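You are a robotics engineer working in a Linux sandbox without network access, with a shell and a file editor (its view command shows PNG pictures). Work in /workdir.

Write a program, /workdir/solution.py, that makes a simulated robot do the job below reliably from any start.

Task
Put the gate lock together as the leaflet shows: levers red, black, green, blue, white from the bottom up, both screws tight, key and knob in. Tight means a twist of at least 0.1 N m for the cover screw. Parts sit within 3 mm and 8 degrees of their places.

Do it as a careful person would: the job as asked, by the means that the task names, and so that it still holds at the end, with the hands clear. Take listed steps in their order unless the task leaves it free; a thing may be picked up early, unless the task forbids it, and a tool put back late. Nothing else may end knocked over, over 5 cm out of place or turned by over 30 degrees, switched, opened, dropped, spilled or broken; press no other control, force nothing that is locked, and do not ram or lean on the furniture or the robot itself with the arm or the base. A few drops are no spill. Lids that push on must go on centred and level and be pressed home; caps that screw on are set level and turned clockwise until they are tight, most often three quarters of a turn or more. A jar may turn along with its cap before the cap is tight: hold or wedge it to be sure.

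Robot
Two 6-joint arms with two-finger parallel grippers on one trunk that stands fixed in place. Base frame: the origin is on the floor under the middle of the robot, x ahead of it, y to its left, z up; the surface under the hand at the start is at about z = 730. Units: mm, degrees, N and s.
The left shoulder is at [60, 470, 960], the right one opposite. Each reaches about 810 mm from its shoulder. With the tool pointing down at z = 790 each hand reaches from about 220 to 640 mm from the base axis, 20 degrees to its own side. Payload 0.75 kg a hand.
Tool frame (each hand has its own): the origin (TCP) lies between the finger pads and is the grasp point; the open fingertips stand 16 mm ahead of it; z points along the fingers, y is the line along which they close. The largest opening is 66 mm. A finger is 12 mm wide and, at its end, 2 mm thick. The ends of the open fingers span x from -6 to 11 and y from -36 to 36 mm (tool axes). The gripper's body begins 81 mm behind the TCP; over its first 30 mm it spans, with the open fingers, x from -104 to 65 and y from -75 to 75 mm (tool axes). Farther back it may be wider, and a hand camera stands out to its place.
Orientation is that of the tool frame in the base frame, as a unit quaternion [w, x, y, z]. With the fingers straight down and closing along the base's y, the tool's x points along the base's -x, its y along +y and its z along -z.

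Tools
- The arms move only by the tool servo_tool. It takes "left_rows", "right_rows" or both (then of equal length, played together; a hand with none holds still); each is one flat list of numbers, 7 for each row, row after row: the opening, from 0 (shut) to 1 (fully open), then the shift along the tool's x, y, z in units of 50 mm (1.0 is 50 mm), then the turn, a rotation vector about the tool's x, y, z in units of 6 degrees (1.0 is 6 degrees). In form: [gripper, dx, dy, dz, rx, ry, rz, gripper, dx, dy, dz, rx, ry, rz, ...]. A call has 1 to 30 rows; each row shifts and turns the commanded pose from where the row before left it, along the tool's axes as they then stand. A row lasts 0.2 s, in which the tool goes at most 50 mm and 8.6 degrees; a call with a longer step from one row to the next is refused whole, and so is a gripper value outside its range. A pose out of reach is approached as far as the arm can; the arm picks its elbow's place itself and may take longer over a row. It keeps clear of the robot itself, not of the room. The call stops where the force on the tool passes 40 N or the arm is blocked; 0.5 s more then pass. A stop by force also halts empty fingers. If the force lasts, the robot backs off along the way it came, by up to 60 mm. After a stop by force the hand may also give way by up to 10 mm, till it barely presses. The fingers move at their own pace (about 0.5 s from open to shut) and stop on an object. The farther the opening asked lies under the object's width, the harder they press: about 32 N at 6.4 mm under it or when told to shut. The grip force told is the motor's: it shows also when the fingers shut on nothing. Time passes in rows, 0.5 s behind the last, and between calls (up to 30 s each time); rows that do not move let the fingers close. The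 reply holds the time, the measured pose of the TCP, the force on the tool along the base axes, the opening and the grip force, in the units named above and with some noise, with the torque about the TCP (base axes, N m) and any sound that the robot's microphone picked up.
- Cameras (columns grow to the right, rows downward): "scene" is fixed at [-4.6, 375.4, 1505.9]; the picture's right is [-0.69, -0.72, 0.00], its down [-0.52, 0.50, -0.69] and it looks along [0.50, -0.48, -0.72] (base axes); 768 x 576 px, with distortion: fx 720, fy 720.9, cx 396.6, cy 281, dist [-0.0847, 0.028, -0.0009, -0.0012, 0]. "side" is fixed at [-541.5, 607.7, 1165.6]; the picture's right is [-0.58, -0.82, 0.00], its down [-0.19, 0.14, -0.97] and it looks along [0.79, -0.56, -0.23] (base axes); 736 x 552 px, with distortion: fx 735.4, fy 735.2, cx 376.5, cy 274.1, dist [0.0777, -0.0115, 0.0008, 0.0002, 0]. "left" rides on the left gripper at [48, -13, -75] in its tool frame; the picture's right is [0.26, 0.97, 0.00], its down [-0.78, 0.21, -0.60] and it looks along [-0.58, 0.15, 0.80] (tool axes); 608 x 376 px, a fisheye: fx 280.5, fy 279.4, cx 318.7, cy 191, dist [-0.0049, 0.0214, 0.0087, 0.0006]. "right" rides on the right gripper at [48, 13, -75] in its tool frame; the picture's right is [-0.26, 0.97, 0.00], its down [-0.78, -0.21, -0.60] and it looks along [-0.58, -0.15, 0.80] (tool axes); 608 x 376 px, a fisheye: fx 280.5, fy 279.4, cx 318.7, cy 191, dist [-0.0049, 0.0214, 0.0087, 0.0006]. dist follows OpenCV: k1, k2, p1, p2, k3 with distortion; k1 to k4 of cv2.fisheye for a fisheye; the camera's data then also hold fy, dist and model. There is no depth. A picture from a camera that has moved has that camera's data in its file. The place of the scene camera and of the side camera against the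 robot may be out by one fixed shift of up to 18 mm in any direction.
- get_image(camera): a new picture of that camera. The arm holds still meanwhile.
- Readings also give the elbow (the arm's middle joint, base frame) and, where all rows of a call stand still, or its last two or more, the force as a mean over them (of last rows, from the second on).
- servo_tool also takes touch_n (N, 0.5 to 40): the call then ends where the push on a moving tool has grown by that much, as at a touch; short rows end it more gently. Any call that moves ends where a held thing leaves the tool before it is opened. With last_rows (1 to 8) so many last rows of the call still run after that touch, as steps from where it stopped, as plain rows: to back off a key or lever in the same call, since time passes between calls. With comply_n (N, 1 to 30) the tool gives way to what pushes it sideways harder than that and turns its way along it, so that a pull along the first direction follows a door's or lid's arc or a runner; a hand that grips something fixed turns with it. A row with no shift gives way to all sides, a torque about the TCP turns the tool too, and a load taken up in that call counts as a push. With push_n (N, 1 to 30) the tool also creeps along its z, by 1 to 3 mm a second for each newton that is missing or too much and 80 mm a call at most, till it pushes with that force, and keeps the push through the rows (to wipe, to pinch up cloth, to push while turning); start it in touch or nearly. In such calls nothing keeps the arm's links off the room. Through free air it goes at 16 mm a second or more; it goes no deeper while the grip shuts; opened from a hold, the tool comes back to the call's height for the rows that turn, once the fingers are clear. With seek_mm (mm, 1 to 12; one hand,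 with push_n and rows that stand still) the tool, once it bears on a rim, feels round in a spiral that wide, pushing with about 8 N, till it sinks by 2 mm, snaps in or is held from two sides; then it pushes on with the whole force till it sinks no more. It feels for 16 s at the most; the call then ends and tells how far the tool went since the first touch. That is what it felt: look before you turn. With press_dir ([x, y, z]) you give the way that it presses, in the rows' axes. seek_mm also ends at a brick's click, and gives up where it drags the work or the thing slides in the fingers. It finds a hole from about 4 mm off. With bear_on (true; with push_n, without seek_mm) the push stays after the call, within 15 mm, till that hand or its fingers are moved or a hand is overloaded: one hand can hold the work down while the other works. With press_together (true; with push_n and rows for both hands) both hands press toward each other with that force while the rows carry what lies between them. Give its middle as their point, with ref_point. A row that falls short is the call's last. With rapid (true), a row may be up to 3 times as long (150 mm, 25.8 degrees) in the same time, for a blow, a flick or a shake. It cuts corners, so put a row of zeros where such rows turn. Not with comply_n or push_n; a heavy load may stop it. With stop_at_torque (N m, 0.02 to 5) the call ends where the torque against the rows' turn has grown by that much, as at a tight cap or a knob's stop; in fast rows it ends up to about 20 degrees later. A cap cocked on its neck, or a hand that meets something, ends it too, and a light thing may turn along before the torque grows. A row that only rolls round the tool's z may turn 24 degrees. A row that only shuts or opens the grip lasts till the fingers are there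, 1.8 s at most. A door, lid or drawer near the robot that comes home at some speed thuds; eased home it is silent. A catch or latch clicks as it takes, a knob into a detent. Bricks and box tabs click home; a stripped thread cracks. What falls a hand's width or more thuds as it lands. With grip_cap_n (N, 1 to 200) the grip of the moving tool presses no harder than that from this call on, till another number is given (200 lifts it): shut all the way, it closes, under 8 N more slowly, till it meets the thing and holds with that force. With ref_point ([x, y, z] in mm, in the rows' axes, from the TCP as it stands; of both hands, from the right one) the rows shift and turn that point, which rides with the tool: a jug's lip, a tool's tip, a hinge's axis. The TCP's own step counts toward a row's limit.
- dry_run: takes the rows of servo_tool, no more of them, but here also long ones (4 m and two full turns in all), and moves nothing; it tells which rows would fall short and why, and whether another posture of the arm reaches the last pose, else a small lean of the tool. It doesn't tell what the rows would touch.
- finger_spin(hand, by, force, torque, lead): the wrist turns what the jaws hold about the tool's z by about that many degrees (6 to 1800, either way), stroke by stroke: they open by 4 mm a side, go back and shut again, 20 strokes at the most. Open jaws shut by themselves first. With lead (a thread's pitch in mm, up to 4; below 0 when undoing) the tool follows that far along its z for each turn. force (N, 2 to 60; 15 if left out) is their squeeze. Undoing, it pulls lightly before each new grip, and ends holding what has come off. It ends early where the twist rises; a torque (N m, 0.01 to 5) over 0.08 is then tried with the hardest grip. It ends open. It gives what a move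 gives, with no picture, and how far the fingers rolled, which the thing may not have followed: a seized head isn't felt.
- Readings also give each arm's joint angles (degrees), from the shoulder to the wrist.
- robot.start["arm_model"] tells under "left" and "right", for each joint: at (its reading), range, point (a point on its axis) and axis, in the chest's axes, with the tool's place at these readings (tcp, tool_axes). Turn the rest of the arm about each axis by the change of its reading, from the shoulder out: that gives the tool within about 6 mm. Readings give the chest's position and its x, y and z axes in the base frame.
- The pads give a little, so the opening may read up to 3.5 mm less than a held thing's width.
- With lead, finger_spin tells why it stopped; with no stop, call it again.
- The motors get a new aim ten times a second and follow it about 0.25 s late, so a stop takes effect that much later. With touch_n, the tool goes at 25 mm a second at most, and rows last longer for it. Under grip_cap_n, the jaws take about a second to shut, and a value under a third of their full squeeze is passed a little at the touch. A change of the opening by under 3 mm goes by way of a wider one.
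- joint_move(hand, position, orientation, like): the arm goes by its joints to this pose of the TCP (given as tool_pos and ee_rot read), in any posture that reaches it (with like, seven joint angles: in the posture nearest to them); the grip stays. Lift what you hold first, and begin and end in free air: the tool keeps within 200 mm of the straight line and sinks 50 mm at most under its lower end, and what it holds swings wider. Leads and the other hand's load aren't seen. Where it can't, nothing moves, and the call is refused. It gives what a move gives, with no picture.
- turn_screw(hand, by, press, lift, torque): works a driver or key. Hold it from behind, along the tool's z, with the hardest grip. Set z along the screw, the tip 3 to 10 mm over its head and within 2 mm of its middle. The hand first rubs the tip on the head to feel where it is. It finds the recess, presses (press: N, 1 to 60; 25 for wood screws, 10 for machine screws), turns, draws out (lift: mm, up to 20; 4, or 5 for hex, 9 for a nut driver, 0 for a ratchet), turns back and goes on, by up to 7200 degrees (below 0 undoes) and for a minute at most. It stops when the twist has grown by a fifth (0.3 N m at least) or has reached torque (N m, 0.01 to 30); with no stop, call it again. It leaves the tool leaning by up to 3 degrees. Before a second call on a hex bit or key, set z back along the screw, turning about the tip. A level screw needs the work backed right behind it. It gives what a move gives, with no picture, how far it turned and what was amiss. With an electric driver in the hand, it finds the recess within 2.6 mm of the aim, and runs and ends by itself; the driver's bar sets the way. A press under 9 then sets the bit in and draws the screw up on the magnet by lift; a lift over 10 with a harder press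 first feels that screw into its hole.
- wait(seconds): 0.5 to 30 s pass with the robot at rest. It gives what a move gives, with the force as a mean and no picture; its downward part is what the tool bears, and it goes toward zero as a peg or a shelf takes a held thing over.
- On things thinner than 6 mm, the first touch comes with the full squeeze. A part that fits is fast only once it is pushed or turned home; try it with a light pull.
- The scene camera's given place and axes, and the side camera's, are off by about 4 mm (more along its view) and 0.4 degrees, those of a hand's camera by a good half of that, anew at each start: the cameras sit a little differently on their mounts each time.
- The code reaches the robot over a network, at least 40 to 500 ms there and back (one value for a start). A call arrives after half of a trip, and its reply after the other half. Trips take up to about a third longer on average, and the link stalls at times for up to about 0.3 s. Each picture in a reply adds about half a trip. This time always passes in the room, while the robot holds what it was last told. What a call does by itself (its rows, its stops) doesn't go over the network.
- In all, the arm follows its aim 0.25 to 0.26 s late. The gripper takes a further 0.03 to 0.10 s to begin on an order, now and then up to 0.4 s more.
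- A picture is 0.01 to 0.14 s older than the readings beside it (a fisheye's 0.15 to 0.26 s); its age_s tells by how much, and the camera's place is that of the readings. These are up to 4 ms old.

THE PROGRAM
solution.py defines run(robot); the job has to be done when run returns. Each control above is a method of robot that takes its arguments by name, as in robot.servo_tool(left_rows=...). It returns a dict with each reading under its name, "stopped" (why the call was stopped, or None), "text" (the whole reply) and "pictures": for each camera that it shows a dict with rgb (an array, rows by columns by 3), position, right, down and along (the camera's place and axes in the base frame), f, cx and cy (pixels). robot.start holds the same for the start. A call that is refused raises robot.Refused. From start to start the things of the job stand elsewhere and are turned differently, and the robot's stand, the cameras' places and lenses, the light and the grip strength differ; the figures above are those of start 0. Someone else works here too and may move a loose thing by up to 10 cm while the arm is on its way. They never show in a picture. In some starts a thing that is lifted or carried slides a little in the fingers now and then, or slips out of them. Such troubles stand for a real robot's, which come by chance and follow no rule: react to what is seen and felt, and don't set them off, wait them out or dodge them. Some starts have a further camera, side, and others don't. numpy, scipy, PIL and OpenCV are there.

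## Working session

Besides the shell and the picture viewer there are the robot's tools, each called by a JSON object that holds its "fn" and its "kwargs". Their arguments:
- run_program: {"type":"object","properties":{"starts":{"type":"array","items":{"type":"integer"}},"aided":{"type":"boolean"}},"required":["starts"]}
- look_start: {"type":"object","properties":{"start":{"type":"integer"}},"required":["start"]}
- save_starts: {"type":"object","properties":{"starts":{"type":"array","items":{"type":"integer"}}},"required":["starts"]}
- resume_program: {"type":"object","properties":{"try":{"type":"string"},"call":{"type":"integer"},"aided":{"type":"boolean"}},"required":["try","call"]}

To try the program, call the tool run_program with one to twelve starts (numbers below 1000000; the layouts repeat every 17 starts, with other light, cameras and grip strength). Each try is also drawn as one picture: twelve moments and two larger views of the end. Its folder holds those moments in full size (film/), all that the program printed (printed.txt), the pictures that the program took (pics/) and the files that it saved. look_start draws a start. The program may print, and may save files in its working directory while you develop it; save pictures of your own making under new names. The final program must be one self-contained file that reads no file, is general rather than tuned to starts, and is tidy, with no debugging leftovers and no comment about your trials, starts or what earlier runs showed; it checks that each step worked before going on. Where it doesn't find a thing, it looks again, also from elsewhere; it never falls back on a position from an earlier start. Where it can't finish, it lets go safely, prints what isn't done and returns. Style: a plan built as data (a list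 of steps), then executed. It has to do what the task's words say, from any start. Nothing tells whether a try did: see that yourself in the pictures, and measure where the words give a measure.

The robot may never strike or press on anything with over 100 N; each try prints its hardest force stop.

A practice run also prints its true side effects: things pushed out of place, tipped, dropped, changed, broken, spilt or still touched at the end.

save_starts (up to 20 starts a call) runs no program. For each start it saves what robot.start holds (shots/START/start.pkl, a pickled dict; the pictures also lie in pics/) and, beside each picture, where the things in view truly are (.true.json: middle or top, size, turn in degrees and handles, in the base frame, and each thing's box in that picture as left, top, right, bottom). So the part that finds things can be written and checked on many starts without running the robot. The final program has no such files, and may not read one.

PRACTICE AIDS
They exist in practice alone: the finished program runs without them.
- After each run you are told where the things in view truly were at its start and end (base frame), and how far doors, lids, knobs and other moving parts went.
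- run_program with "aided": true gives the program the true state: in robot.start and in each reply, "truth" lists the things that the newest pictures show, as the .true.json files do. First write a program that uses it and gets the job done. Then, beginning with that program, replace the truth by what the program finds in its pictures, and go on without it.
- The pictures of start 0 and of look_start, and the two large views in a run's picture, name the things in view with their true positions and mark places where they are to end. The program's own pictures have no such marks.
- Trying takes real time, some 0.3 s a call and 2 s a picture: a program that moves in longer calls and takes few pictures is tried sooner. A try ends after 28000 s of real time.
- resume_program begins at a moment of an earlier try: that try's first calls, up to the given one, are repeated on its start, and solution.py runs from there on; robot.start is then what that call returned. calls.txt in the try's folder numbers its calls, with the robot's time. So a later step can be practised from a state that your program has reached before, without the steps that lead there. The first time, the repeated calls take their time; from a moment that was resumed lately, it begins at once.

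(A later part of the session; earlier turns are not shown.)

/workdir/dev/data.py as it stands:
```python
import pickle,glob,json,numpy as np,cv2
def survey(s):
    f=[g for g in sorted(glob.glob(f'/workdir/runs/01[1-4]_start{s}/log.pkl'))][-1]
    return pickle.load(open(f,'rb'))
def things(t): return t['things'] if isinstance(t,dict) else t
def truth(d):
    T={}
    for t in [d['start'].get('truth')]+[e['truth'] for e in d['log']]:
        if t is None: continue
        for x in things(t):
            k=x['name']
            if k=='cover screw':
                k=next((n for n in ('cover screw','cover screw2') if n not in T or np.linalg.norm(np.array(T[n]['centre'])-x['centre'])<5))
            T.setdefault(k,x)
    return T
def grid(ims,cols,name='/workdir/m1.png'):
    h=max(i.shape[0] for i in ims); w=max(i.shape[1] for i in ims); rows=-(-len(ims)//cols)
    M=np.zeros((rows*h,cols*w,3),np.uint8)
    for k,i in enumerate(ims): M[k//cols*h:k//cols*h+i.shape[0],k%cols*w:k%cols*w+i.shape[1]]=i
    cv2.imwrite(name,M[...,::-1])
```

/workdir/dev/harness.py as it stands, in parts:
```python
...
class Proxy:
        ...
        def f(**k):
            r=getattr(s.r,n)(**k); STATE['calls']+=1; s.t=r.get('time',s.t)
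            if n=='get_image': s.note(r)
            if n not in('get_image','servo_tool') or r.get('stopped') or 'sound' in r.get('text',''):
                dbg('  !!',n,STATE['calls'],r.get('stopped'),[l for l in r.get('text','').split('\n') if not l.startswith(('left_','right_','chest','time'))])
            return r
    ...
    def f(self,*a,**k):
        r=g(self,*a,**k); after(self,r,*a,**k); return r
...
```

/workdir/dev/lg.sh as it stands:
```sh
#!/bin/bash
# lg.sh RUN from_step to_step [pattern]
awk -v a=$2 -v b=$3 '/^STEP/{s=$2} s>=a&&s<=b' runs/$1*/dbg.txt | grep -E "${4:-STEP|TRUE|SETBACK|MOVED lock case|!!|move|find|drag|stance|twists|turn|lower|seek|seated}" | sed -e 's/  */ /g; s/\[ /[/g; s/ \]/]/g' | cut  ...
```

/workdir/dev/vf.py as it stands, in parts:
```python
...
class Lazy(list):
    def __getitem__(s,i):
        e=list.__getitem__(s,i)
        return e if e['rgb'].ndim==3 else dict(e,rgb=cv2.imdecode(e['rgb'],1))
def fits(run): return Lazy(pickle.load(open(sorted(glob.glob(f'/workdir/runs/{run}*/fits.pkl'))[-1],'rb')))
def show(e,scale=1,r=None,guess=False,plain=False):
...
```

```bash
cd /workdir; awk '/^STEP 9/{p=1} /^STEP 10/{p=0} p' runs/045_start34/dbg.txt | grep "#" | sed -e 's/  */ /g' | head -24 | cut -c1-100; dev/lg.sh 045_start34 10 15 "STEP|TRUE|SETBACK|MOVED lock case|!!|move|find|drag|turn|grope|seated|lineup|adjusted|twist|stance" | head -100
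```

```text
 #142 c267 FOLLOWER 0.70/320 [-1.3 2.28 -1.58 -0.03 0.08 -0.36]
 #143 c267 FOLLOWER 0.70/319 [-1.29 2.3 -1.6 -0.02 0.08 -0.34]
 #144 c276 FOLLOWER 0.61/258 [-2.97 -0.21 0.97 1.65 -3.45 -3.1 ]
 #145 c276 FOLLOWER 0.62/260 [-3.01 -0.14 1.07 -0.33 -3.31 -6.08]
 #146 c278 FOLLOWER 0.63/222 [ 0.26 0.07 -0.3 -0.39 0.01 -0.05]
 #147 c278 FOLLOWER 0.63/221 [ 0.33 0.09 -0.44 0.35 -0.02 0.68]
 #148 c278 CASE 0.71/1051 [-0.62 0.13 0.19 0.2 0.08 0.1 ]
 #149 c278 CASE 0.71/1048 [-0.62 0.13 0.19 0.21 0.07 0.1 ]
 #150 c280 FOLLOWER 0.65/231 [ 0.44 0.19 -0.76 -0.1 -0.36 0.51]
 #151 c280 FOLLOWER 0.65/229 [ 0.48 0.2 -0.85 -0.14 -0.4 0.61]
 #152 c280 CASE 0.66/1015 [-0.14 -0.1 -0.02 0.15 -0.14 0.03]
 #153 c280 CASE 0.66/1013 [-0.14 -0.09 -0.02 0.14 -0.14 0.04]
 #154 c290 CASE 0.65/1028 [ 1.34 0.01 -0.18 -0.06 -0.09 0.08]
 #155 c290 CASE 0.65/1031 [ 1.44 0.02 -0.2 -0.07 -0.04 0.09]
 #156 c290 FOLLOWER 0.40/143 [-2.35 0.35 -0.12 -0.23 -0.33 -0.21]
 #157 c290 FOLLOWER 0.63/188 [-2.79 2.08 -3.69 2.84 -6.47 -2.43]
 #158 c294 FOLLOWER 0.41/145 [-8.85 0.38 0.29 -0.12 0.19 3.49]
 #159 c294 FOLLOWER 0.39/135 [-8.67 0.7 0.67 -0.21 0.22 1.08]
 #160 c324 FOLLOWER 0.01/4 [ 0.45 1.92 0.06 0. -0.01 0.11]
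 #161 c324 FOLLOWER 0.03/5 [-10.47 14.14 0.36 0.01 -0.05 0.75]
 #162 c334 FOLLOWER 0.18/78 [-1.56 4.24 0.09 0.16 0.2 -1.41]
 #163 c334 FOLLOWER 0.21/87 [-3.41 9.92 -0.3 0.16 0.11 6.7 ]
 #164 c344 FOLLOWER 0.16/71 [ 7.36 -2.63 0.06 -0. -0.19 0.16]
 #165 c344 FOLLOWER 0.20/80 [-5.94 13.59 0.03 -0.02 -0.05 1.71]
STEP 10 draw the case nearer call 347 t 586.0
 drag [-22.13 -38.32 0.] [394.38 -184.31 763.75] [4.8 6.7 -4.5]
 MOVED lock case [468.0, -103.0, 748.0] [444.0, -133.0, 748.0] -88.0 -86.0
 TRUE 10 
STEP 11 put the cover in call 358 t 605.5
 move right lean 7 w 32 cost 5.1 True [557.37 -352.6 743.97] [447.7 -127.86 759.63]
 move right lean 8 w 32 cost 3.2 True [554.77 -351.24 786.92] [447.7 -127.86 759.63]
 lineup [-0.49 -0.09 1.34] [-2.3 -2. -4.6] [40. 52. 60. -0. 70. 94.]
 TRUE 11 cover [0.9 -1.1 0.6 0.]
STEP 12 put the first screw in call 383 t 643.6
 move right lean 21 w 11 cost 1.4 True [362.25 32.75 731.53] [485.37 -57.96 749.29]
 move right lean 20 w 11 cost 0.5 True [364.94 37.01 774.05] [485.37 -57.96 749.29]
 lineup [-0.1 -0.13 0.23] [-3.1 -2.4 1.4] [42. 46. 72. 6. 45. -8.]
 grope 1.2 False 7.9 [2.09 1. 6.77] [4.2 3.3 -1.4]
 seated first screw None [-68. 43. -10.4 -0. -0. 135.]
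 TRUE 12 first screw [array([-67.2, 42.8, 31. , 147.])]
STEP 13 tighten the first screw call 410 t 684.6
 stance right 2 593
 twist 0.065 63 [-1.4 -3.1 0.4] [([443.0, -133.0, 748.0], -85.0), ([480.0, -61.0, 755.0], -147.0)]
 twist 0.095 64 [-0.3 -4.2 8.6] [([442.0, -133.0, 748.0], -85.0), ([479.0, -61.0, 755.0], 140.0)]
 twist 0.095 63 [-0.8 -4. 7.1] [([442.0, -133.0, 748.0], -85.0), ([478.0, -61.0, 755.0], 136.0)]
 twist 0.107 63 [-2.9 -4.9 6.4] [([442.0, -133.0, 748.0], -85.0), ([478.0, -61.0, 755.0], 135.0)]
 twist 0.119 64 [-1.7 -4. 8.7] [([442.0, -133.0, 748.0], -85.0), ([478.0, -61.0, 755.0], 134.0)]
 twist 0.112 64 [-3.7 -6.6 6.1] [([441.0, -133.0, 748.0], -84.0), ([478.0, -61.0, 755.0], 133.0)]
 twist 0.116 64 [-1.3 -3.4 9.1] [([441.0, -132.0, 748.0], -84.0), ([477.0, -60.0, 755.0], 132.0)]
 twist 0.128 64 [0.8 -3.3 11.5] [([441.0, -132.0, 748.0], -84.0), ([477.0, -60.0, 755.0], 128.0)]
 twist 0.105 64 [-0.9 -4.1 8.2] [([441.0, -132.0, 748.0], -84.0), ([477.0, -60.0, 755.0], 127.0)]
 twist 0.14 63 [-1. -4.1 6.7] [([441.0, -132.0, 748.0], -84.0), ([477.0, -60.0, 755.0], 126.0)]
 twist 0.122 64 [-5.1 -7. 6.5] [([441.0, -132.0, 748.0], -84.0), ([477.0, -60.0, 755.0], 125.0)]
 twist 0.144 63 [-0.8 -4. 8.8] [([441.0, -132.0, 748.0], -84.0), ([477.0, -60.0, 755.0], 124.0)]
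 TRUE 13 first screw [array([-67.8, 43.3, 25. , 124.])]
STEP 14 put the second screw in call 670 t 1079.5
 move right lean 7 w 11 cost 1.2 True [384.06 -24.73 730.95] [412.4 -196.81 747.78]
 move right lean 5 w 11 cost 0.4 True [384.84 -21.8 775.21] [412.4 -196.81 747.78]
 lineup [0.2 0.16 -0.38] [-0.2 0.5 0.7] [37. 30. 101. 1. 45. 0.]
 seated second screw None [66.24 -42.68 -10.22 0. 0. 120.]
 TRUE 14 second screw [array([-68.9, 42.4, 25. , 124.]), array([65.9, -43.1, 31. , -76.])]
STEP 15 tighten the second screw call 695 t 1117.1
 stance right 2 445
 SETBACK 708 the cover isn't where it was
 find cover True [446.99 -125.71 759.4 -0. -0. -82.92]
 stance right 2 446
 twist 0.08 63 [-0.8 -0.1 3.9] [([440.0, -134.0, 748.0], -83.0), ([475.0, -61.0, 755.0], 124.0), ([405.0, -204.0, 755.0], -3.0)]
 twist 0.089 63 [-1.1 -1.8 6.5] [([440.0, -134.0, 748.0], -83.0), ([475.0, -61.0, 755.0], 124.0), ([406.0, -205.0, 755.0], -86.0)]
 !! servo_tool 820 stopped in row 2 (right hand): the held thing left the tool; the commanded pose is now the measured one ["right joints allow a turn about the tool's z 
 SETBACK 820 stopped in row 2 (right hand): the held thing left the tool; the commanded pose is now the measured one
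 stance right 2 443
 twist 0.03 64 [-4.3 -0.1 1.8] [([441.0, -134.0, 748.0], -83.0), ([475.0, -61.0, 755.0], 125.0), ([407.0, -205.0, 755.0], -87.0)]
 !! servo_tool 940 stopped in row 2 (right hand): the held thing left the tool; the commanded pose is now the measured one ["right joints allow a turn about the tool's z 
 SETBACK 940 stopped in row 2 (right hand): the held thing left the tool; the commanded pose is now the measured one
 stance right 2 443
 SETBACK 1007 the cover isn't where it was
 find cover True [450.91 -127.51 759.4 -0. -0. -80.28]
 stance right 2 450
 SETBACK 1017 the cover isn't where it was
 TRUE 15 second screw [array([-68.1, 43.2, 25. , 126.]), array([65. , -43.7, 25. , -86.])]
```

```bash
cd /workdir; awk '/^STEP 13/{p=1} /^STEP 14/{p=0} p' runs/045_start34/dbg.txt | grep -E "roll|twist|lower" | awk '/roll/{printf "%s:%s/%s ",$2,$3,$4; next} /lower/{printf "%s ",$0; next} {print ""}' | sed -e 's/  */ /g' | tail -12 | cut -c1-200; awk '/^STEP 15/{p=1} p' runs/045_start34/dbg.txt | sed -e 's/  */ /g' | grep -E "#|SETBACK|grip right 0|lower" | cut -c1-110 | awk 'NR%1==0' | head -70; grep '!!' runs/045_start34/dbg.txt | head -1
```

```text
 lower [1.21 0.67 3.24] [-1. -1.4 -1.2] lower [1.18 0.64 1.46] [ 3.1 2.6 -1.8] lower [1.12 0.23 1.84] [ 1.4 0.2 -0.9] lower [1.02 1.34 2.12] [-4.9 -4. 2.9] lower [0.22 0.48 0.57] [-3.3 -4.2 1.4] lower
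 lower [1.05 0.31 2.84] [-4.5 -4.7 6.7] 10:0.1/0.7 6:0.079/0.7 12:0.069/0.5 18:0.121/1.0 18:0.07/0.8 18:0.072/0.5 
 lower [0.61 1.34 2.9 ] [-4.9 -3.7 3.7] 10:0.103/1.2 6:0.069/0.8 12:0.035/0.7 18:0.13/1.0 18:0.058/0.7 18:0.131/1.1 
 lower [1.44 0.88 3.06] [-3.7 -4.2 2.8] 10:0.114/0.9 6:0.053/0.4 12:0.034/0.5 18:0.121/1.0 18:0.083/1.0 18:0.131/0.9 
 lower [0.72 0.5 2.99] [-5.4 -4.4 3.9] 10:0.132/1.0 6:0.087/1.0 12:0.08/0.8 18:0.109/1.0 18:0.13/1.1 18:0.051/0.8 
 lower [0.69 0.31 2.87] [-3.6 -2.4 6.2] 10:0.089/1.1 6:0.09/0.7 12:0.093/0.8 18:0.13/1.0 18:0.09/0.9 18:0.018/0.6 
 lower [1.67 0.1 2.62] [-4. -4.8 3.6] 10:0.124/1.3 6:0.108/1.3 12:0.083/1.2 18:0.059/0.9 18:0.118/1.3 18:0.091/0.9 
 lower [1.6 1. 3.07] [-3.6 -4.6 4.6] 10:0.135/1.2 6:0.117/1.1 12:0.138/0.8 18:0.038/0.8 18:0.129/1.1 18:0.016/0.7 
 lower [0.98 0.49 2.91] [-4.4 -4.5 4.2] 10:0.143/1.2 6:0.063/0.7 12:0.083/0.8 18:0.043/0.7 18:0.148/1.2 18:0.062/0.9 
 lower [1.33 0.76 3. ] [-3.2 -2.5 1.2] 10:0.139/1.5 6:0.142/1.3 12:0.052/1.0 18:0.069/0.9 18:0.153/1.5 18:0.061/1.0 
 lower [0.32 0.47 2.89] [-4.7 -4.5 3.2] 10:0.152/1.1 6:0.093/0.7 12:0.084/0.6 18:0.069/0.7 18:0.17/1.1 18:0.07/0.7 
 lower [0.92 1.31 2.68] [-4.8 -4.5 3.3] 10:0.154/1.4 6:0.135/1.3 12:0.093/1.2 18:0.049/0.9 18:0.148/1.3 18:0.091/1.1 
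 #254 c698 COVER 0.46/450 [-2.04 -0.33 1.42 0.06 -1.71 -0.57]
 #255 c698 COVER 0.47/458 [-2.06 -0.39 1.44 -0.01 -1.72 -0.48]
 lower [1.44 0.29 0.68] [0.6 0.3 1.4]
 grip right 0 -> 9.4 33.8
 #256 c708 COVER 0.38/442 [-1.46 0.58 -0.46 0.52 -1.61 -1.19]
 #257 c708 COVER 0.38/440 [-1.44 0.69 -0.57 0.58 -1.53 -1.16]
 SETBACK 708 the cover isn't where it was
 #258 c716 COVER 0.70/864 [ 0.55 -1.9 0.08 -0.73 -0.19 0.5 ]
 #259 c716 COVER 0.76/931 [-0.62 0.47 -0.27 -0.71 -0.17 0.34]
 #260 c716 COVER 0.72/666 [-1.03 -0.36 -0.2 -0.21 -0.07 0.22]
 #261 c719 COVER 0.66/672 [-1.21 -2.16 1.58 0.77 -0.77 0.43]
 #262 c719 COVER 0.66/672 [-1.21 -2.16 1.58 0.77 -0.77 0.43]
 lower [ 0.06 -0.6 -0.21] [-2.8 -1.6 0.9]
 grip right 0 -> 9.5 32.9
 #263 c730 COVER 0.65/693 [ 0.23 0.01 -0.18 0.01 0. 0.1 ]
 #264 c730 COVER 0.65/692 [ 0.23 0.01 -0.17 0.01 0.01 0.1 ]
 lower [ 0.45 -0.18 -0.06] [0.3 0.6 2.1]
 grip right 0 -> 9.8 33.6
 #265 c740 COVER 0.65/675 [ 0.24 -0.39 0.09 0.02 -0.03 0.01]
 #266 c740 COVER 0.65/675 [ 0.24 -0.39 0.1 0.02 -0.03 0. ]
 lower [ 0.29 -0.58 -0.69] [0.5 0.2 0.9]
 grip right 0 -> 9.5 32.4
 #267 c751 COVER 0.64/681 [ 0.6 -0.33 0.06 0.08 0.07 0.13]
 #268 c751 COVER 0.65/681 [ 0.6 -0.32 0.06 0.07 0.08 0.14]
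 lower [-0.01 0.22 0.19] [0. 1. 0.8]
 grip right 0 -> 9.6 33.2
 #269 c761 COVER 0.64/677 [ 0.4 0.06 0.16 0.02 -0.09 0.12]
 #270 c761 COVER 0.64/674 [ 0.4 0.07 0.16 0.02 -0.08 0.11]
 lower [-0.35 0.38 -0.38] [-2. -1.7 3. ]
 grip right 0 -> 9.8 33.1
 #271 c772 COVER 0.66/674 [ 0.16 -0.21 -0.23 -0.1 -0.01 0.12]
 #272 c772 COVER 0.66/674 [ 0.16 -0.21 -0.23 -0.09 -0.01 0.12]
 lower [ 1.07 -0.05 0.48] [0.9 1. 0.8]
 grip right 0 -> 9.5 32.9
 #273 c782 COVER 0.44/387 [ 2.99 -0.21 1.44 -0.14 -0.38 0.6 ]
 #274 c782 COVER 0.44/388 [ 2.99 -0.22 1.45 -0.14 -0.4 0.6 ]
 lower [-0.42 0. -0.15] [-0.2 0.9 0.6]
 grip right 0 -> 9.5 32.7
 #275 c798 COVER 0.48/381 [-0.98 1.23 -0.38 -0.53 -0.29 -0.64]
 #276 c798 COVER 0.45/367 [ 0.25 0.24 0.29 -0.28 -0.31 0.01]
 lower [ 0.57 -0.12 0.43] [0.7 0.3 0. ]
 grip right 0 -> 9.2 33.0
 #277 c813 COVER 0.43/360 [ 1.57 -0.91 1.35 -0.09 -0.15 0.89]
 #278 c813 COVER 0.43/359 [ 1.56 -0.91 1.35 -0.09 -0.14 0.89]
 lower [ 0.64 -0.23 -0.11] [-0.4 0.5 0.7]
 grip right 0 -> 8.1 32.9
 SETBACK 820 stopped in row 2 (right hand): the held thing left the tool; the commanded pose is now the measur
 #279 c825 COVER 0.47/371 [ 0.31 0.14 0.34 -0.28 -0.2 0.21]
 #280 c825 COVER 0.47/373 [ 0.32 0.14 0.34 -0.28 -0.19 0.21]
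 lower [ 0.22 -0.05 -0.5 ] [-0.3 0.6 1. ]
 grip right 0 -> 9.3 33.6
 #281 c840 COVER 0.46/365 [ 0.11 0.35 -0.09 -0.41 -0.04 -0.02]
 #282 c840 COVER 0.46/362 [ 0.1 0.34 -0.11 -0.38 -0.05 -0.02]
 lower [ 0.76 -1.02 0.47] [ 0.9 -0.1 1.8]
 grip right 0 -> 0.0 25.8
 #283 c849 COVER 0.49/397 [ 0.31 -0.1 0.27 -0.1 0.16 0.21]
 #284 c849 COVER 0.49/397 [ 0.31 -0.1 0.27 -0.1 0.16 0.22]
 lower [ 0.37 0.33 -0.04] [-0.4 0.3 1.8]
 grip right 0 -> 0.0 25.8
 #285 c858 COVER 0.47/379 [ 0.05 -0.33 0.01 -0.14 0.08 -0.06]
 #286 c858 COVER 0.46/377 [ 0.06 -0.34 0.02 -0.14 0.07 -0.06]
 lower [ 0.45 -0.02 -0.76] [-0.2 -0.3 1.1]
 grip right 0 -> 0.0 26.2
 #287 c867 COVER 0.46/370 [-0.26 0.27 0.02 -0.31 0.01 -0.24]
 #288 c867 COVER 0.46/371 [-0.25 0.25 0.03 -0.32 0.03 -0.25]
 lower [ 0.79 -0.44 0.15] [-0.2 0.2 1.5]
 grip right 0 -> 0.0 25.9
 #289 c876 COVER 0.46/370 [ 0.35 0.01 0.34 -0. 0.1 0.25]
 #290 c876 COVER 0.48/364 [-1.07 1.07 -0.39 -0.4 0.09 -0.39]
 lower [ 0.55 0.42 -0.51] [ 0.5 -0.1 0.6]
  !! servo_tool 820 stopped in row 2 (right hand): the held thing left the tool; the commanded pose is now the measured one ["right joints allow a turn about the tool's z of: [190.0, -160.0]", 'stopped in row 2 (right hand): the held thing left the tool; the commanded pose is now the measured one']
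```

```bash
cd /workdir; dev/lg.sh 045_start41 8 15 "STEP|TRUE|SETBACK|MOVED lock case|!!|move|find|drag|turn|grope|seated|lineup|adjusted|twist|stance" | cut -c1-130| head -90
```

```text
STEP 8 put the latch in call 236 t 337.7
 move right lean 0 w 18 cost 2.5 True [321.68 -276.25 730.] [496.56 -112.32 742.99]
 move right lean 0 w 18 cost 1.4 True [322.88 -275.39 772.24] [496.56 -112.32 742.99]
 lineup [0.62 -0.28 0.76] [-3.5 -2.1 -1.5] [36. 50. 63. -3. 68. 116.]
 adjusted [-0.09 0.16 -0.07]
 seated latch None [33.34 51. 3.92 0.09 -0.24 -2.17]
 SETBACK 270 the latch isn't in its place
 move right lean 14 w 18 cost 2.6 True [508.47 -115.74 733.33] [501.08 -112.31 742.19]
 SETBACK 275 the latch isn't where it was
 find latch False False
 find latch True [290.04 -62.69 730. 0. 0. 96.57]
 move None
 SETBACK 302 the hands can't get at the latch
 find latch True [290.04 -62.69 730. 0. 0. 96.57]
 move None
 SETBACK 309 the hands can't get at the latch
 find latch True [290.04 -62.69 730. 0. 0. 96.57]
 move None
 SETBACK 316 the hands can't get at the latch
 TRUE 8 latch [0.1 -1.3 0. 1.]
STEP 9 put the follower in call 318 t 496.7
 move left lean 7 w 20 cost 1.3 False [321.46 91.34 730.] [347.1 2.1 730.]
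 turn 124
 turn 143
 move left lean 8 w 20 cost 0.9 False [325.95 90.57 774.52] [347.1 2.1 730.]
 move right lean 14 w 20 cost 1.8 True [347.18 2. 730.] [475.1 -69.04 734.]
 turn 44
 turn -43
 move right lean 14 w 20 cost 1.1 True [349.53 7.47 773.93] [475.1 -69.04 734.]
 lineup [0.68 0.69 -0.38] [-3.9 -4.3 1.1] [41. 55. 58. 10. 62. -61.]
 seated follower None [-18.58 32.52 3.78 -0.01 0.42 0.71]
 TRUE 9 follower [-0.5 -0.7 0. 94.]
STEP 10 draw the case nearer call 360 t 562.8
 drag [-40.23 0. 0.] [358.04 -89.64 763.94] [7.6 4. -4.2]
 MOVED lock case [447.0, -94.0, 748.0] [417.0, -102.0, 748.0] -80.0 -80.0
 TRUE 10 
STEP 11 put the cover in call 371 t 579.0
 move right lean 7 w 32 cost 3.7 True [569.77 -393.14 745.67] [417.47 -99.68 758.86]
 move right lean 7 w 32 cost 3.0 True [567.6 -394.65 788.58] [417.47 -99.68 758.86]
 lineup [-0.5 -0.3 0.04] [-4.3 -3.7 -4.1] [45. 54. 57. 3. 71. -90.]
 TRUE 11 cover [-0.8 1.2 0.6 0.]
STEP 12 put the first screw in call 396 t 620.2
 move right lean 14 w 11 cost 1.3 True [532.89 -217.8 730.] [447.96 -24.69 749.47]
 move right lean 12 w 11 cost 0.7 True [533.76 -217.51 773.26] [447.96 -24.69 749.47]
 lineup [0.09 0.42 -0.35] [-2.4 -3.6 0.4] [49. 53. 58. -2. 59. 9.]
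 seated first screw None [-68. 43. -10.4 -0. -0. 120.]
 TRUE 12 first screw [array([-68.7, 42.6, 31. , 132.])]
STEP 13 tighten the first screw call 422 t 653.2
 stance right 2 591
 twist 0.142 62 [-5.3 -8.6 6.5] [([417.0, -100.0, 748.0], -79.0), ([447.0, -25.0, 755.0], -173.0)]
 twist 0.136 62 [-0.8 -4.2 6.7] [([418.0, -100.0, 748.0], -79.0), ([447.0, -25.0, 755.0], 126.0)]
 twist 0.103 62 [-2.9 -5.7 7.6] [([417.0, -100.0, 748.0], -79.0), ([447.0, -25.0, 755.0], 120.0)]
 twist 0.145 62 [0.5 -3.1 10.4] [([417.0, -100.0, 748.0], -79.0), ([447.0, -25.0, 755.0], 119.0)]
 TRUE 13 first screw [array([-67.9, 43.8, 25. , 119.])]
STEP 14 put the second screw in call 555 t 841.5
 move left lean 42 w 11 cost 5.6 True [450.28 119.64 730.] [388.64 -170.67 748.79]
 move left lean 41 w 11 cost 1.6 True [450.87 118.54 775.35] [388.64 -170.67 748.79]
 lineup [2.24 0.63 0.73] [-2.3 4.4 1.4] [-64. 62. 49. 5. 27. -7.]
 grope 1.2 False 11.9 [3.08 -1.54 11.84] [4.6 -5.9 -1.3]
 grope 2.0 False 11.9 [2.1 -1.45 11.84] [3.8 -5.4 -1.9]
 grope 2.8 False 11.8 [1.38 -0.7 11.86] [4.4 -6.9 -0.9]
 lineup [0.6 -0.55 0.62] [-0.9 2.5 1.7] [-64. 62. 49. 6. 27. -8.]
 grope 1.2 False 11.4 [-0.05 -1.21 11.67] [2.6 -3.2 -1.5]
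 grope 2.0 False 11.6 [-0.1 -2.08 11.88] [3.1 -6.5 -0.6]
 grope 2.8 False 11.6 [-0.28 -1.36 11.59] [3.8 -6.2 -1.]
 lineup [0.79 -0.69 1.53] [-2.1 4.2 1.8] [-64. 60. 54. 6. 20. -9.]
 grope 1.2 False 12.2 [0.18 -1.77 12.26] [3.3 -6.2 -0.9]
 grope 2.0 False 12.1 [0.22 -3.06 12.35] [2.6 -6.2 -1.2]
 grope 2.8 False 12.3 [-1.25 -2.12 12.47] [2.2 -4.2 -2.3]
 lineup [1.25 -0.29 1.58] [-2. 5.1 2.2] [-64. 60. 55. 7. 19. -10.]
 grope 1.2 False 12.5 [0.03 -0.92 12.44] [2.3 -4.7 -2.1]
 grope 2.0 False 12.3 [0.41 -1.33 12.43] [2.7 -6.1 -1.4]
 grope 2.8 False 12.4 [-0.32 -1.59 12.46] [2.7 -5.8 -1.2]
 SETBACK 623 the second screw won't go in
 move left lean 47 w 11 cost 1.1 True [391.1 -172.13 820.6] [388.56 -171.08 749.87]
 lineup [0.97 -1.04 1.15] [-2. 4.8 0.1] [-64. 60. 54. 8. 19. -11.]
 grope 1.2 False 11.8 [0.66 -1.57 11.93] [1. -4.8 -2.]
 grope 2.0 False 11.8 [1.32 -2.04 11.82] [3.1 -5.8 -2.4]
 grope 2.8 False 11.8 [0.9 -1.78 11.91] [2.4 -6.1 -1.3]
 lineup [-0. -0.21 1.5] [-2.1 4.5 3.] [-64. 60. 55. 6. 19. -10.]
 grope 1.2 False 12.3 [0.15 -0.15 12.2] [3.1 -5.5 -0.5]
 grope 2.0 False 12.3 [0.16 -0.64 12.39] [2. -5.8 -1.]
 grope 2.8 False 12.3 [-0.13 -1.46 12.29] [3. -6.4 -1.4]
 lineup [0.29 -0.67 1.27] [-3. 4.6 2.4] [-64. 60. 56. 9. 17. -12.]
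 grope 1.2 False 12.3 [1.01 -2.44 12.63] [2.7 -4.5 -2.6]
 grope 2.0 False 12.3 [0.06 -1.39 12.27] [2.6 -5.9 -2.3]
 grope 2.8 False 12.2 [0.46 -2.34 12.25] [3.7 -5.6 -1.5]
 lineup [0.93 -0.47 0.88] [-1.5 3.8 1.6] [-64. 60. 55. 5. 18. -8.]
 grope 1.2 False 12.0 [0.48 -1.07 12.06] [2.7 -4.6 -1.4]
 grope 2.0 False 12.0 [0.76 -1.76 12.16] [1.5 -3.9 -1.3]
```

```bash
cd /workdir/dev; OMP_NUM_THREADS=1 python3 vf.py 045_start34 256g,263,275g,156g 1.5
```

```text
(no output)
```

View /workdir/m1.png

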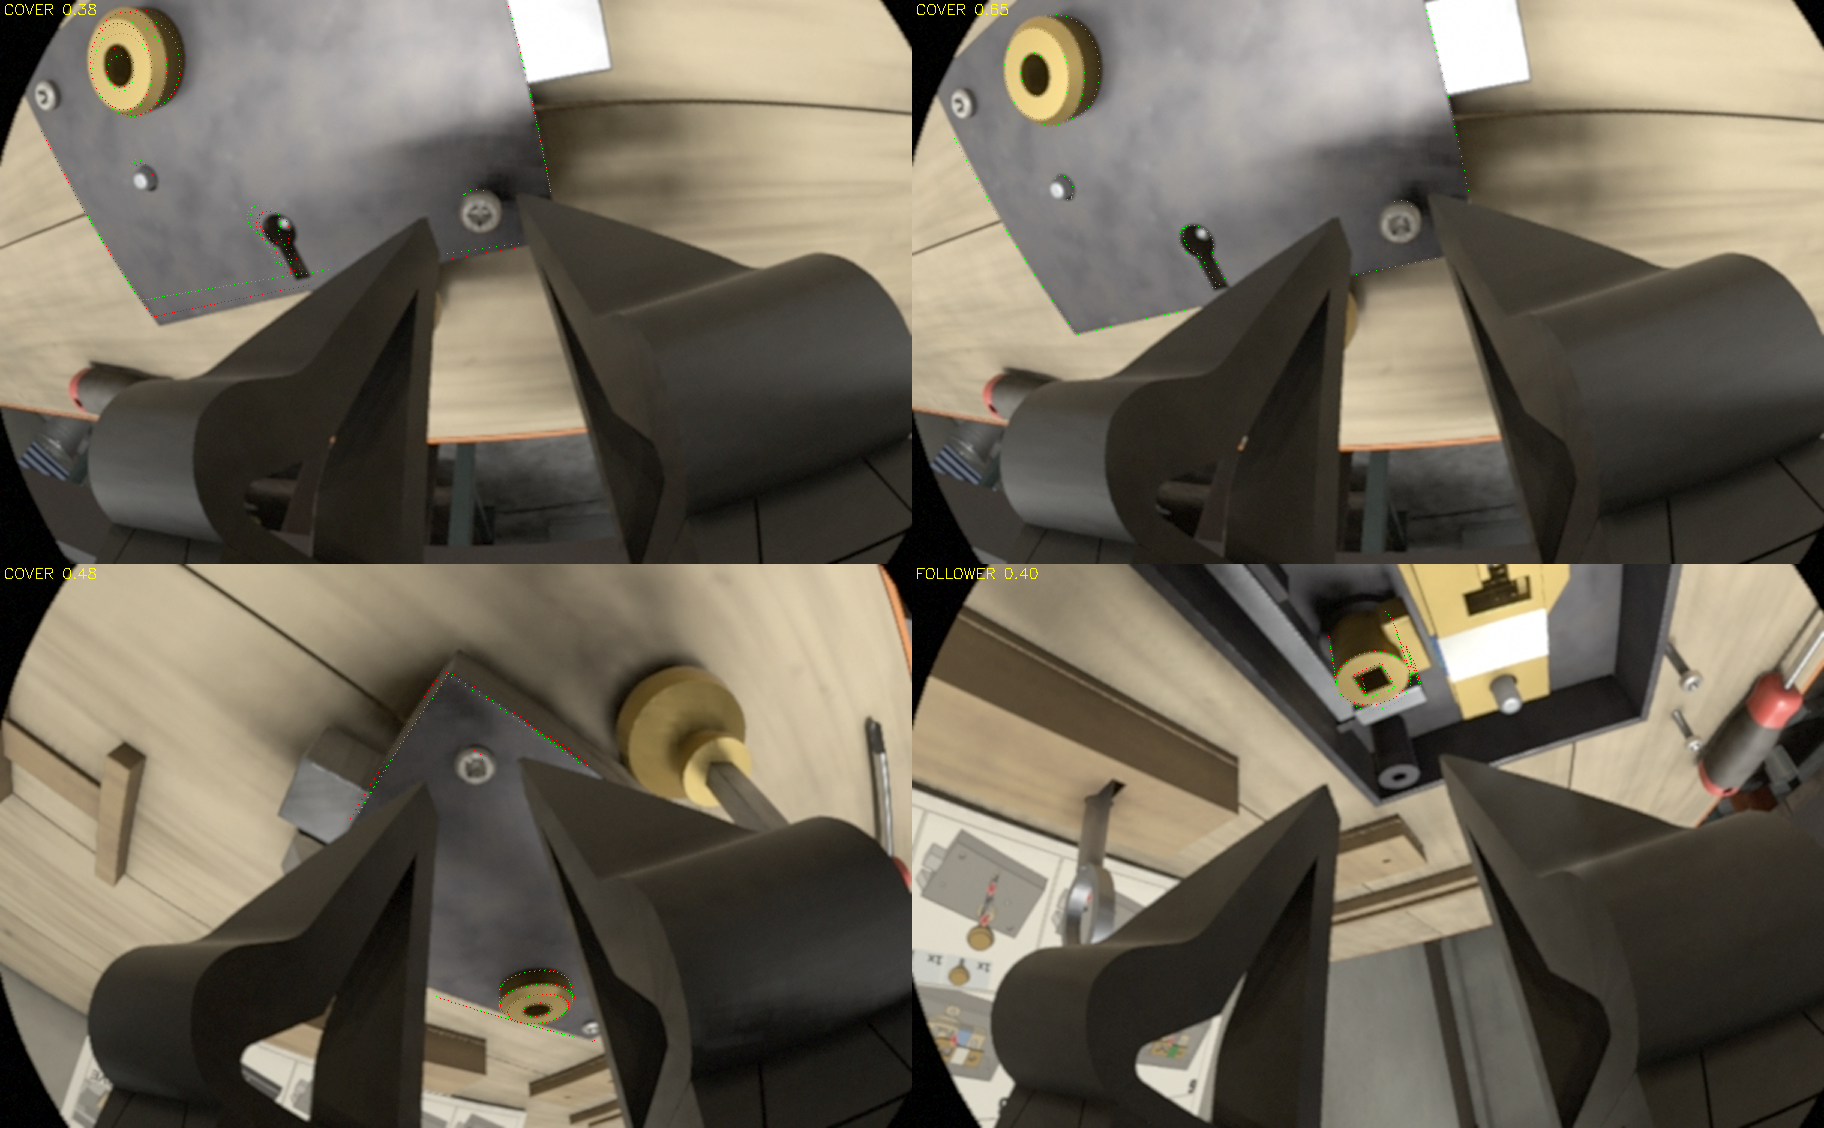

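```bash
cd /workdir; grep -n -E "MOVED|SETBACK|STEP" runs/045_start34/dbg.txt | sed -n 1,40p | cut -c1-140 | grep -v STEP; cd dev; OMP_NUM_THREADS=1 python3 - <<'E'
from vf import *
L=fits('045_start34'); ims=[show(L[i],4,45,plain=True) for i in (142,144,146,150)]+[show(L[160],.96,plain=True)[:360,100:460]]
L=fits('045_start41'); ids=[i for i in range(len(L)) if list.__getitem__(L,i)['name']=='FOLLOWER' and 318<list.__getitem__(L,i)['call']<362][::2]; print(ids)
ims+=[show(L[i],4,45,plain=True) for i in ids[:2]+ids[3:5]+ids[-1:]]
grid(ims,5)
E
```

```text
337:  SETBACK 290 the follower isn't in its place
342:  SETBACK 294 the follower isn't where it was
347:  MOVED brass door knob [343.0, -248.0, 767.0] [358.0, -157.0, 767.0] 119.0 -134.0
350:  SETBACK 324 the follower isn't where it was
356:  SETBACK 334 the follower isn't where it was
362:  SETBACK 344 the follower isn't where it was
374:  MOVED lock case [468.0, -103.0, 748.0] [444.0, -133.0, 748.0] -88.0 -86.0
375:  MOVED dead bolt [468.0, -133.0, 746.0] [444.0, -164.0, 746.0] -87.0 -86.0
376:  MOVED brass ward ring [433.0, -106.0, 738.0] [409.0, -138.0, 738.0] 89.0 91.0
377:  MOVED red-marked lock lever [463.0, -90.0, 740.0] [439.0, -121.0, 740.0] -87.0 -85.0
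378:  MOVED black-marked lock lever [465.0, -90.0, 744.0] [440.0, -121.0, 744.0] -88.0 -86.0
379:  MOVED green-marked lock lever [464.0, -90.0, 748.0] [439.0, -121.0, 748.0] -88.0 -86.0
380:  MOVED blue-marked lock lever [465.0, -90.0, 752.0] [440.0, -121.0, 752.0] -87.0 -86.0
381:  MOVED white-marked lock lever [461.0, -90.0, 756.0] [436.0, -121.0, 756.0] -90.0 -89.0
382:  MOVED bevelled latch [508.0, -130.0, 746.0] [484.0, -160.0, 746.0] -87.0 -86.0
383:  MOVED brass follower [497.0, -84.0, 747.0] [472.0, -114.0, 747.0] 2.0 4.0
697:  SETBACK 708 the cover isn't where it was
772:  SETBACK 820 stopped in row 2 (right hand): the held thing left the tool; the commanded pose is now the measured one
866:  SETBACK 940 stopped in row 2 (right hand): the held thing left the tool; the commanded pose is now the measured one
918:  SETBACK 1007 the cover isn't where it was
926:  SETBACK 1017 the cover isn't where it was
[165, 167, 169, 171, 173, 175, 179, 185]
```

View /workdir/m1.png

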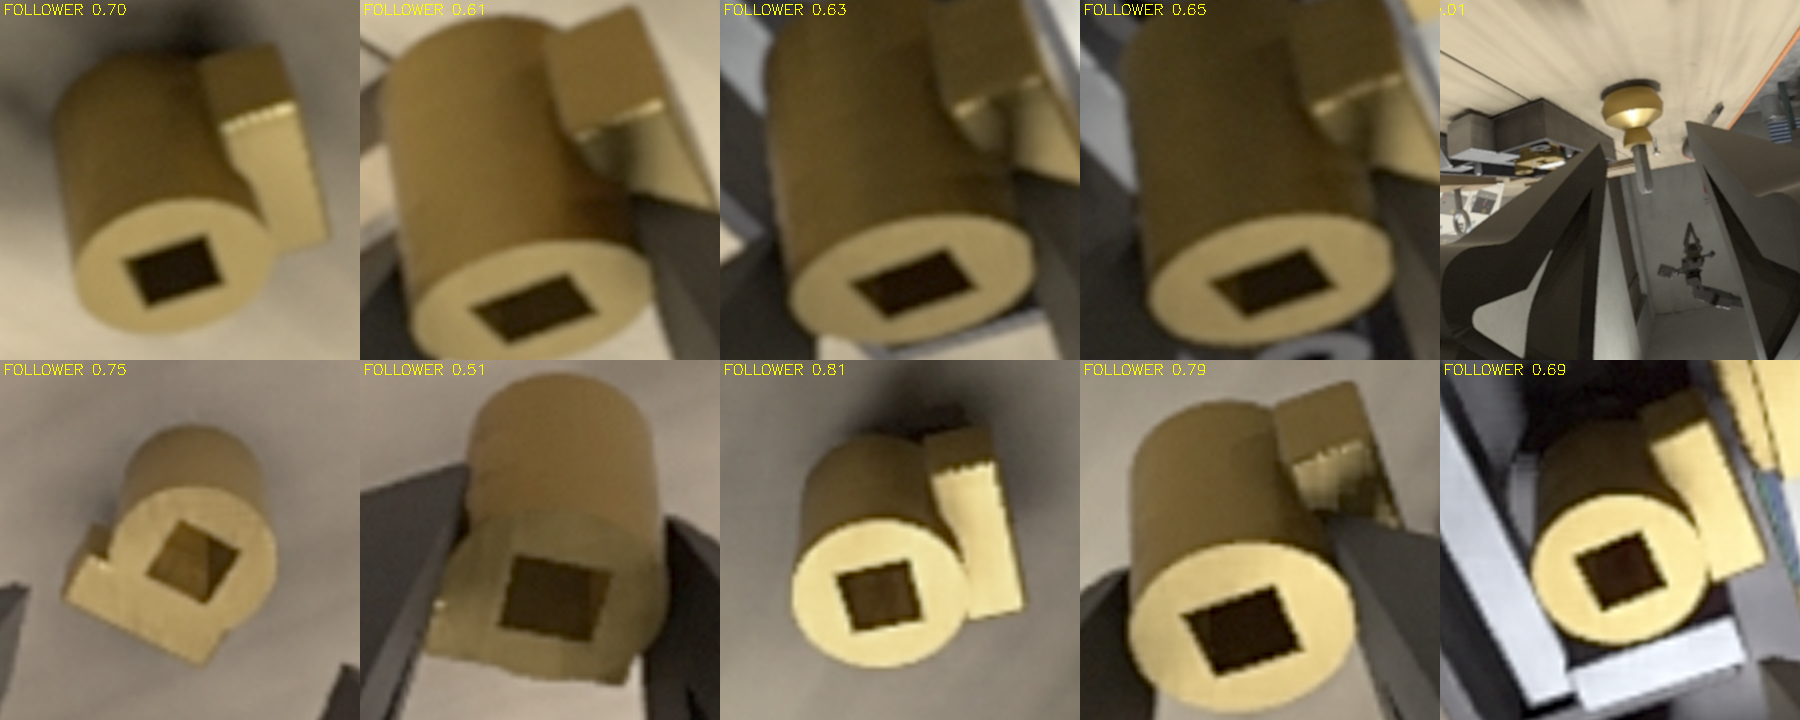

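```bash
cd /workdir; ls runs/045_start34/pics/*.png | awk -F/ '{print $NF}' | tr '\n' ' ' | cut -c1-1500; cd dev; OMP_NUM_THREADS=1 python3 - <<'E'
from util import *
from PIL import Image
import glob
fs=sorted(glob.glob('/workdir/runs/045_start34/pics/*.png'))
pick=[f for f in fs if 'right' in f and (int(f.split('/')[-1].split('_')[0]) in (0,) or 295<int(f.split('/')[-1].split('_')[0])<326)]
print([f[-14:] for f in pick])
ims=[np.array(Image.open(f).convert('RGB')) for f in pick[:1]+pick[-8:]]
grid(ims,3)
E
```

```text
000_left.png 000_right.png 000_scene.png 000_side.png 003_left.png 006_left.png 008_left.png 011_left.png 015_right.png 018_right.png 021_right.png 023_right.png 026_right.png 028_right.png 037_right.png 040_right.png 042_right.png 058_right.png 062_right.png 065_right.png 074_right.png 077_right.png 079_right.png 096_right.png 100_left.png 1010_right.png 1019_right.png 1029_right.png 1038_right.png 1047_right.png 1056_right.png 1065_right.png 1074_right.png 1077_right.png 1079_right.png 1081_right.png 1085_right.png 110_left.png 112_left.png 114_left.png 136_left.png 139_left.png 149_left.png 151_left.png 153_left.png 171_left.png 173_left.png 183_left.png 185_left.png 196_right.png 206_right.png 208_right.png 210_right.png 226_right.png 230_left.png 238_left.png 241_left.png 243_left.png 253_left.png 255_left.png 264_left.png 267_left.png 269_left.png 278_left.png 282_right.png 289_right.png 291_right.png 293_right.png 304_right.png 307_right.png 309_right.png 319_right.png 321_right.png 323_right.png 334_right.png 338_right.png 342_right.png 345_right.png 347_right.png 350_left.png 352_left.png 354_left.png 357_left.png 360_right.png 362_right.png 364_right.png 366_right.png 368_right.png 371_right.png 375_right.png 377_right.png 379_right.png 381_right.png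 386_right.png 388_right.png 390_right.png 392_right.png 398_right.png 407_right.png 409_right.png 416_right.png 419_right.png 422_right.png 433_right.png 435_right.png 443_right.png 445_right.png 447_right.png 461_right
['/000_right.png', '/304_right.png', '/307_right.png', '/309_right.png', '/319_right.png', '/321_right.png', '/323_right.png']
```

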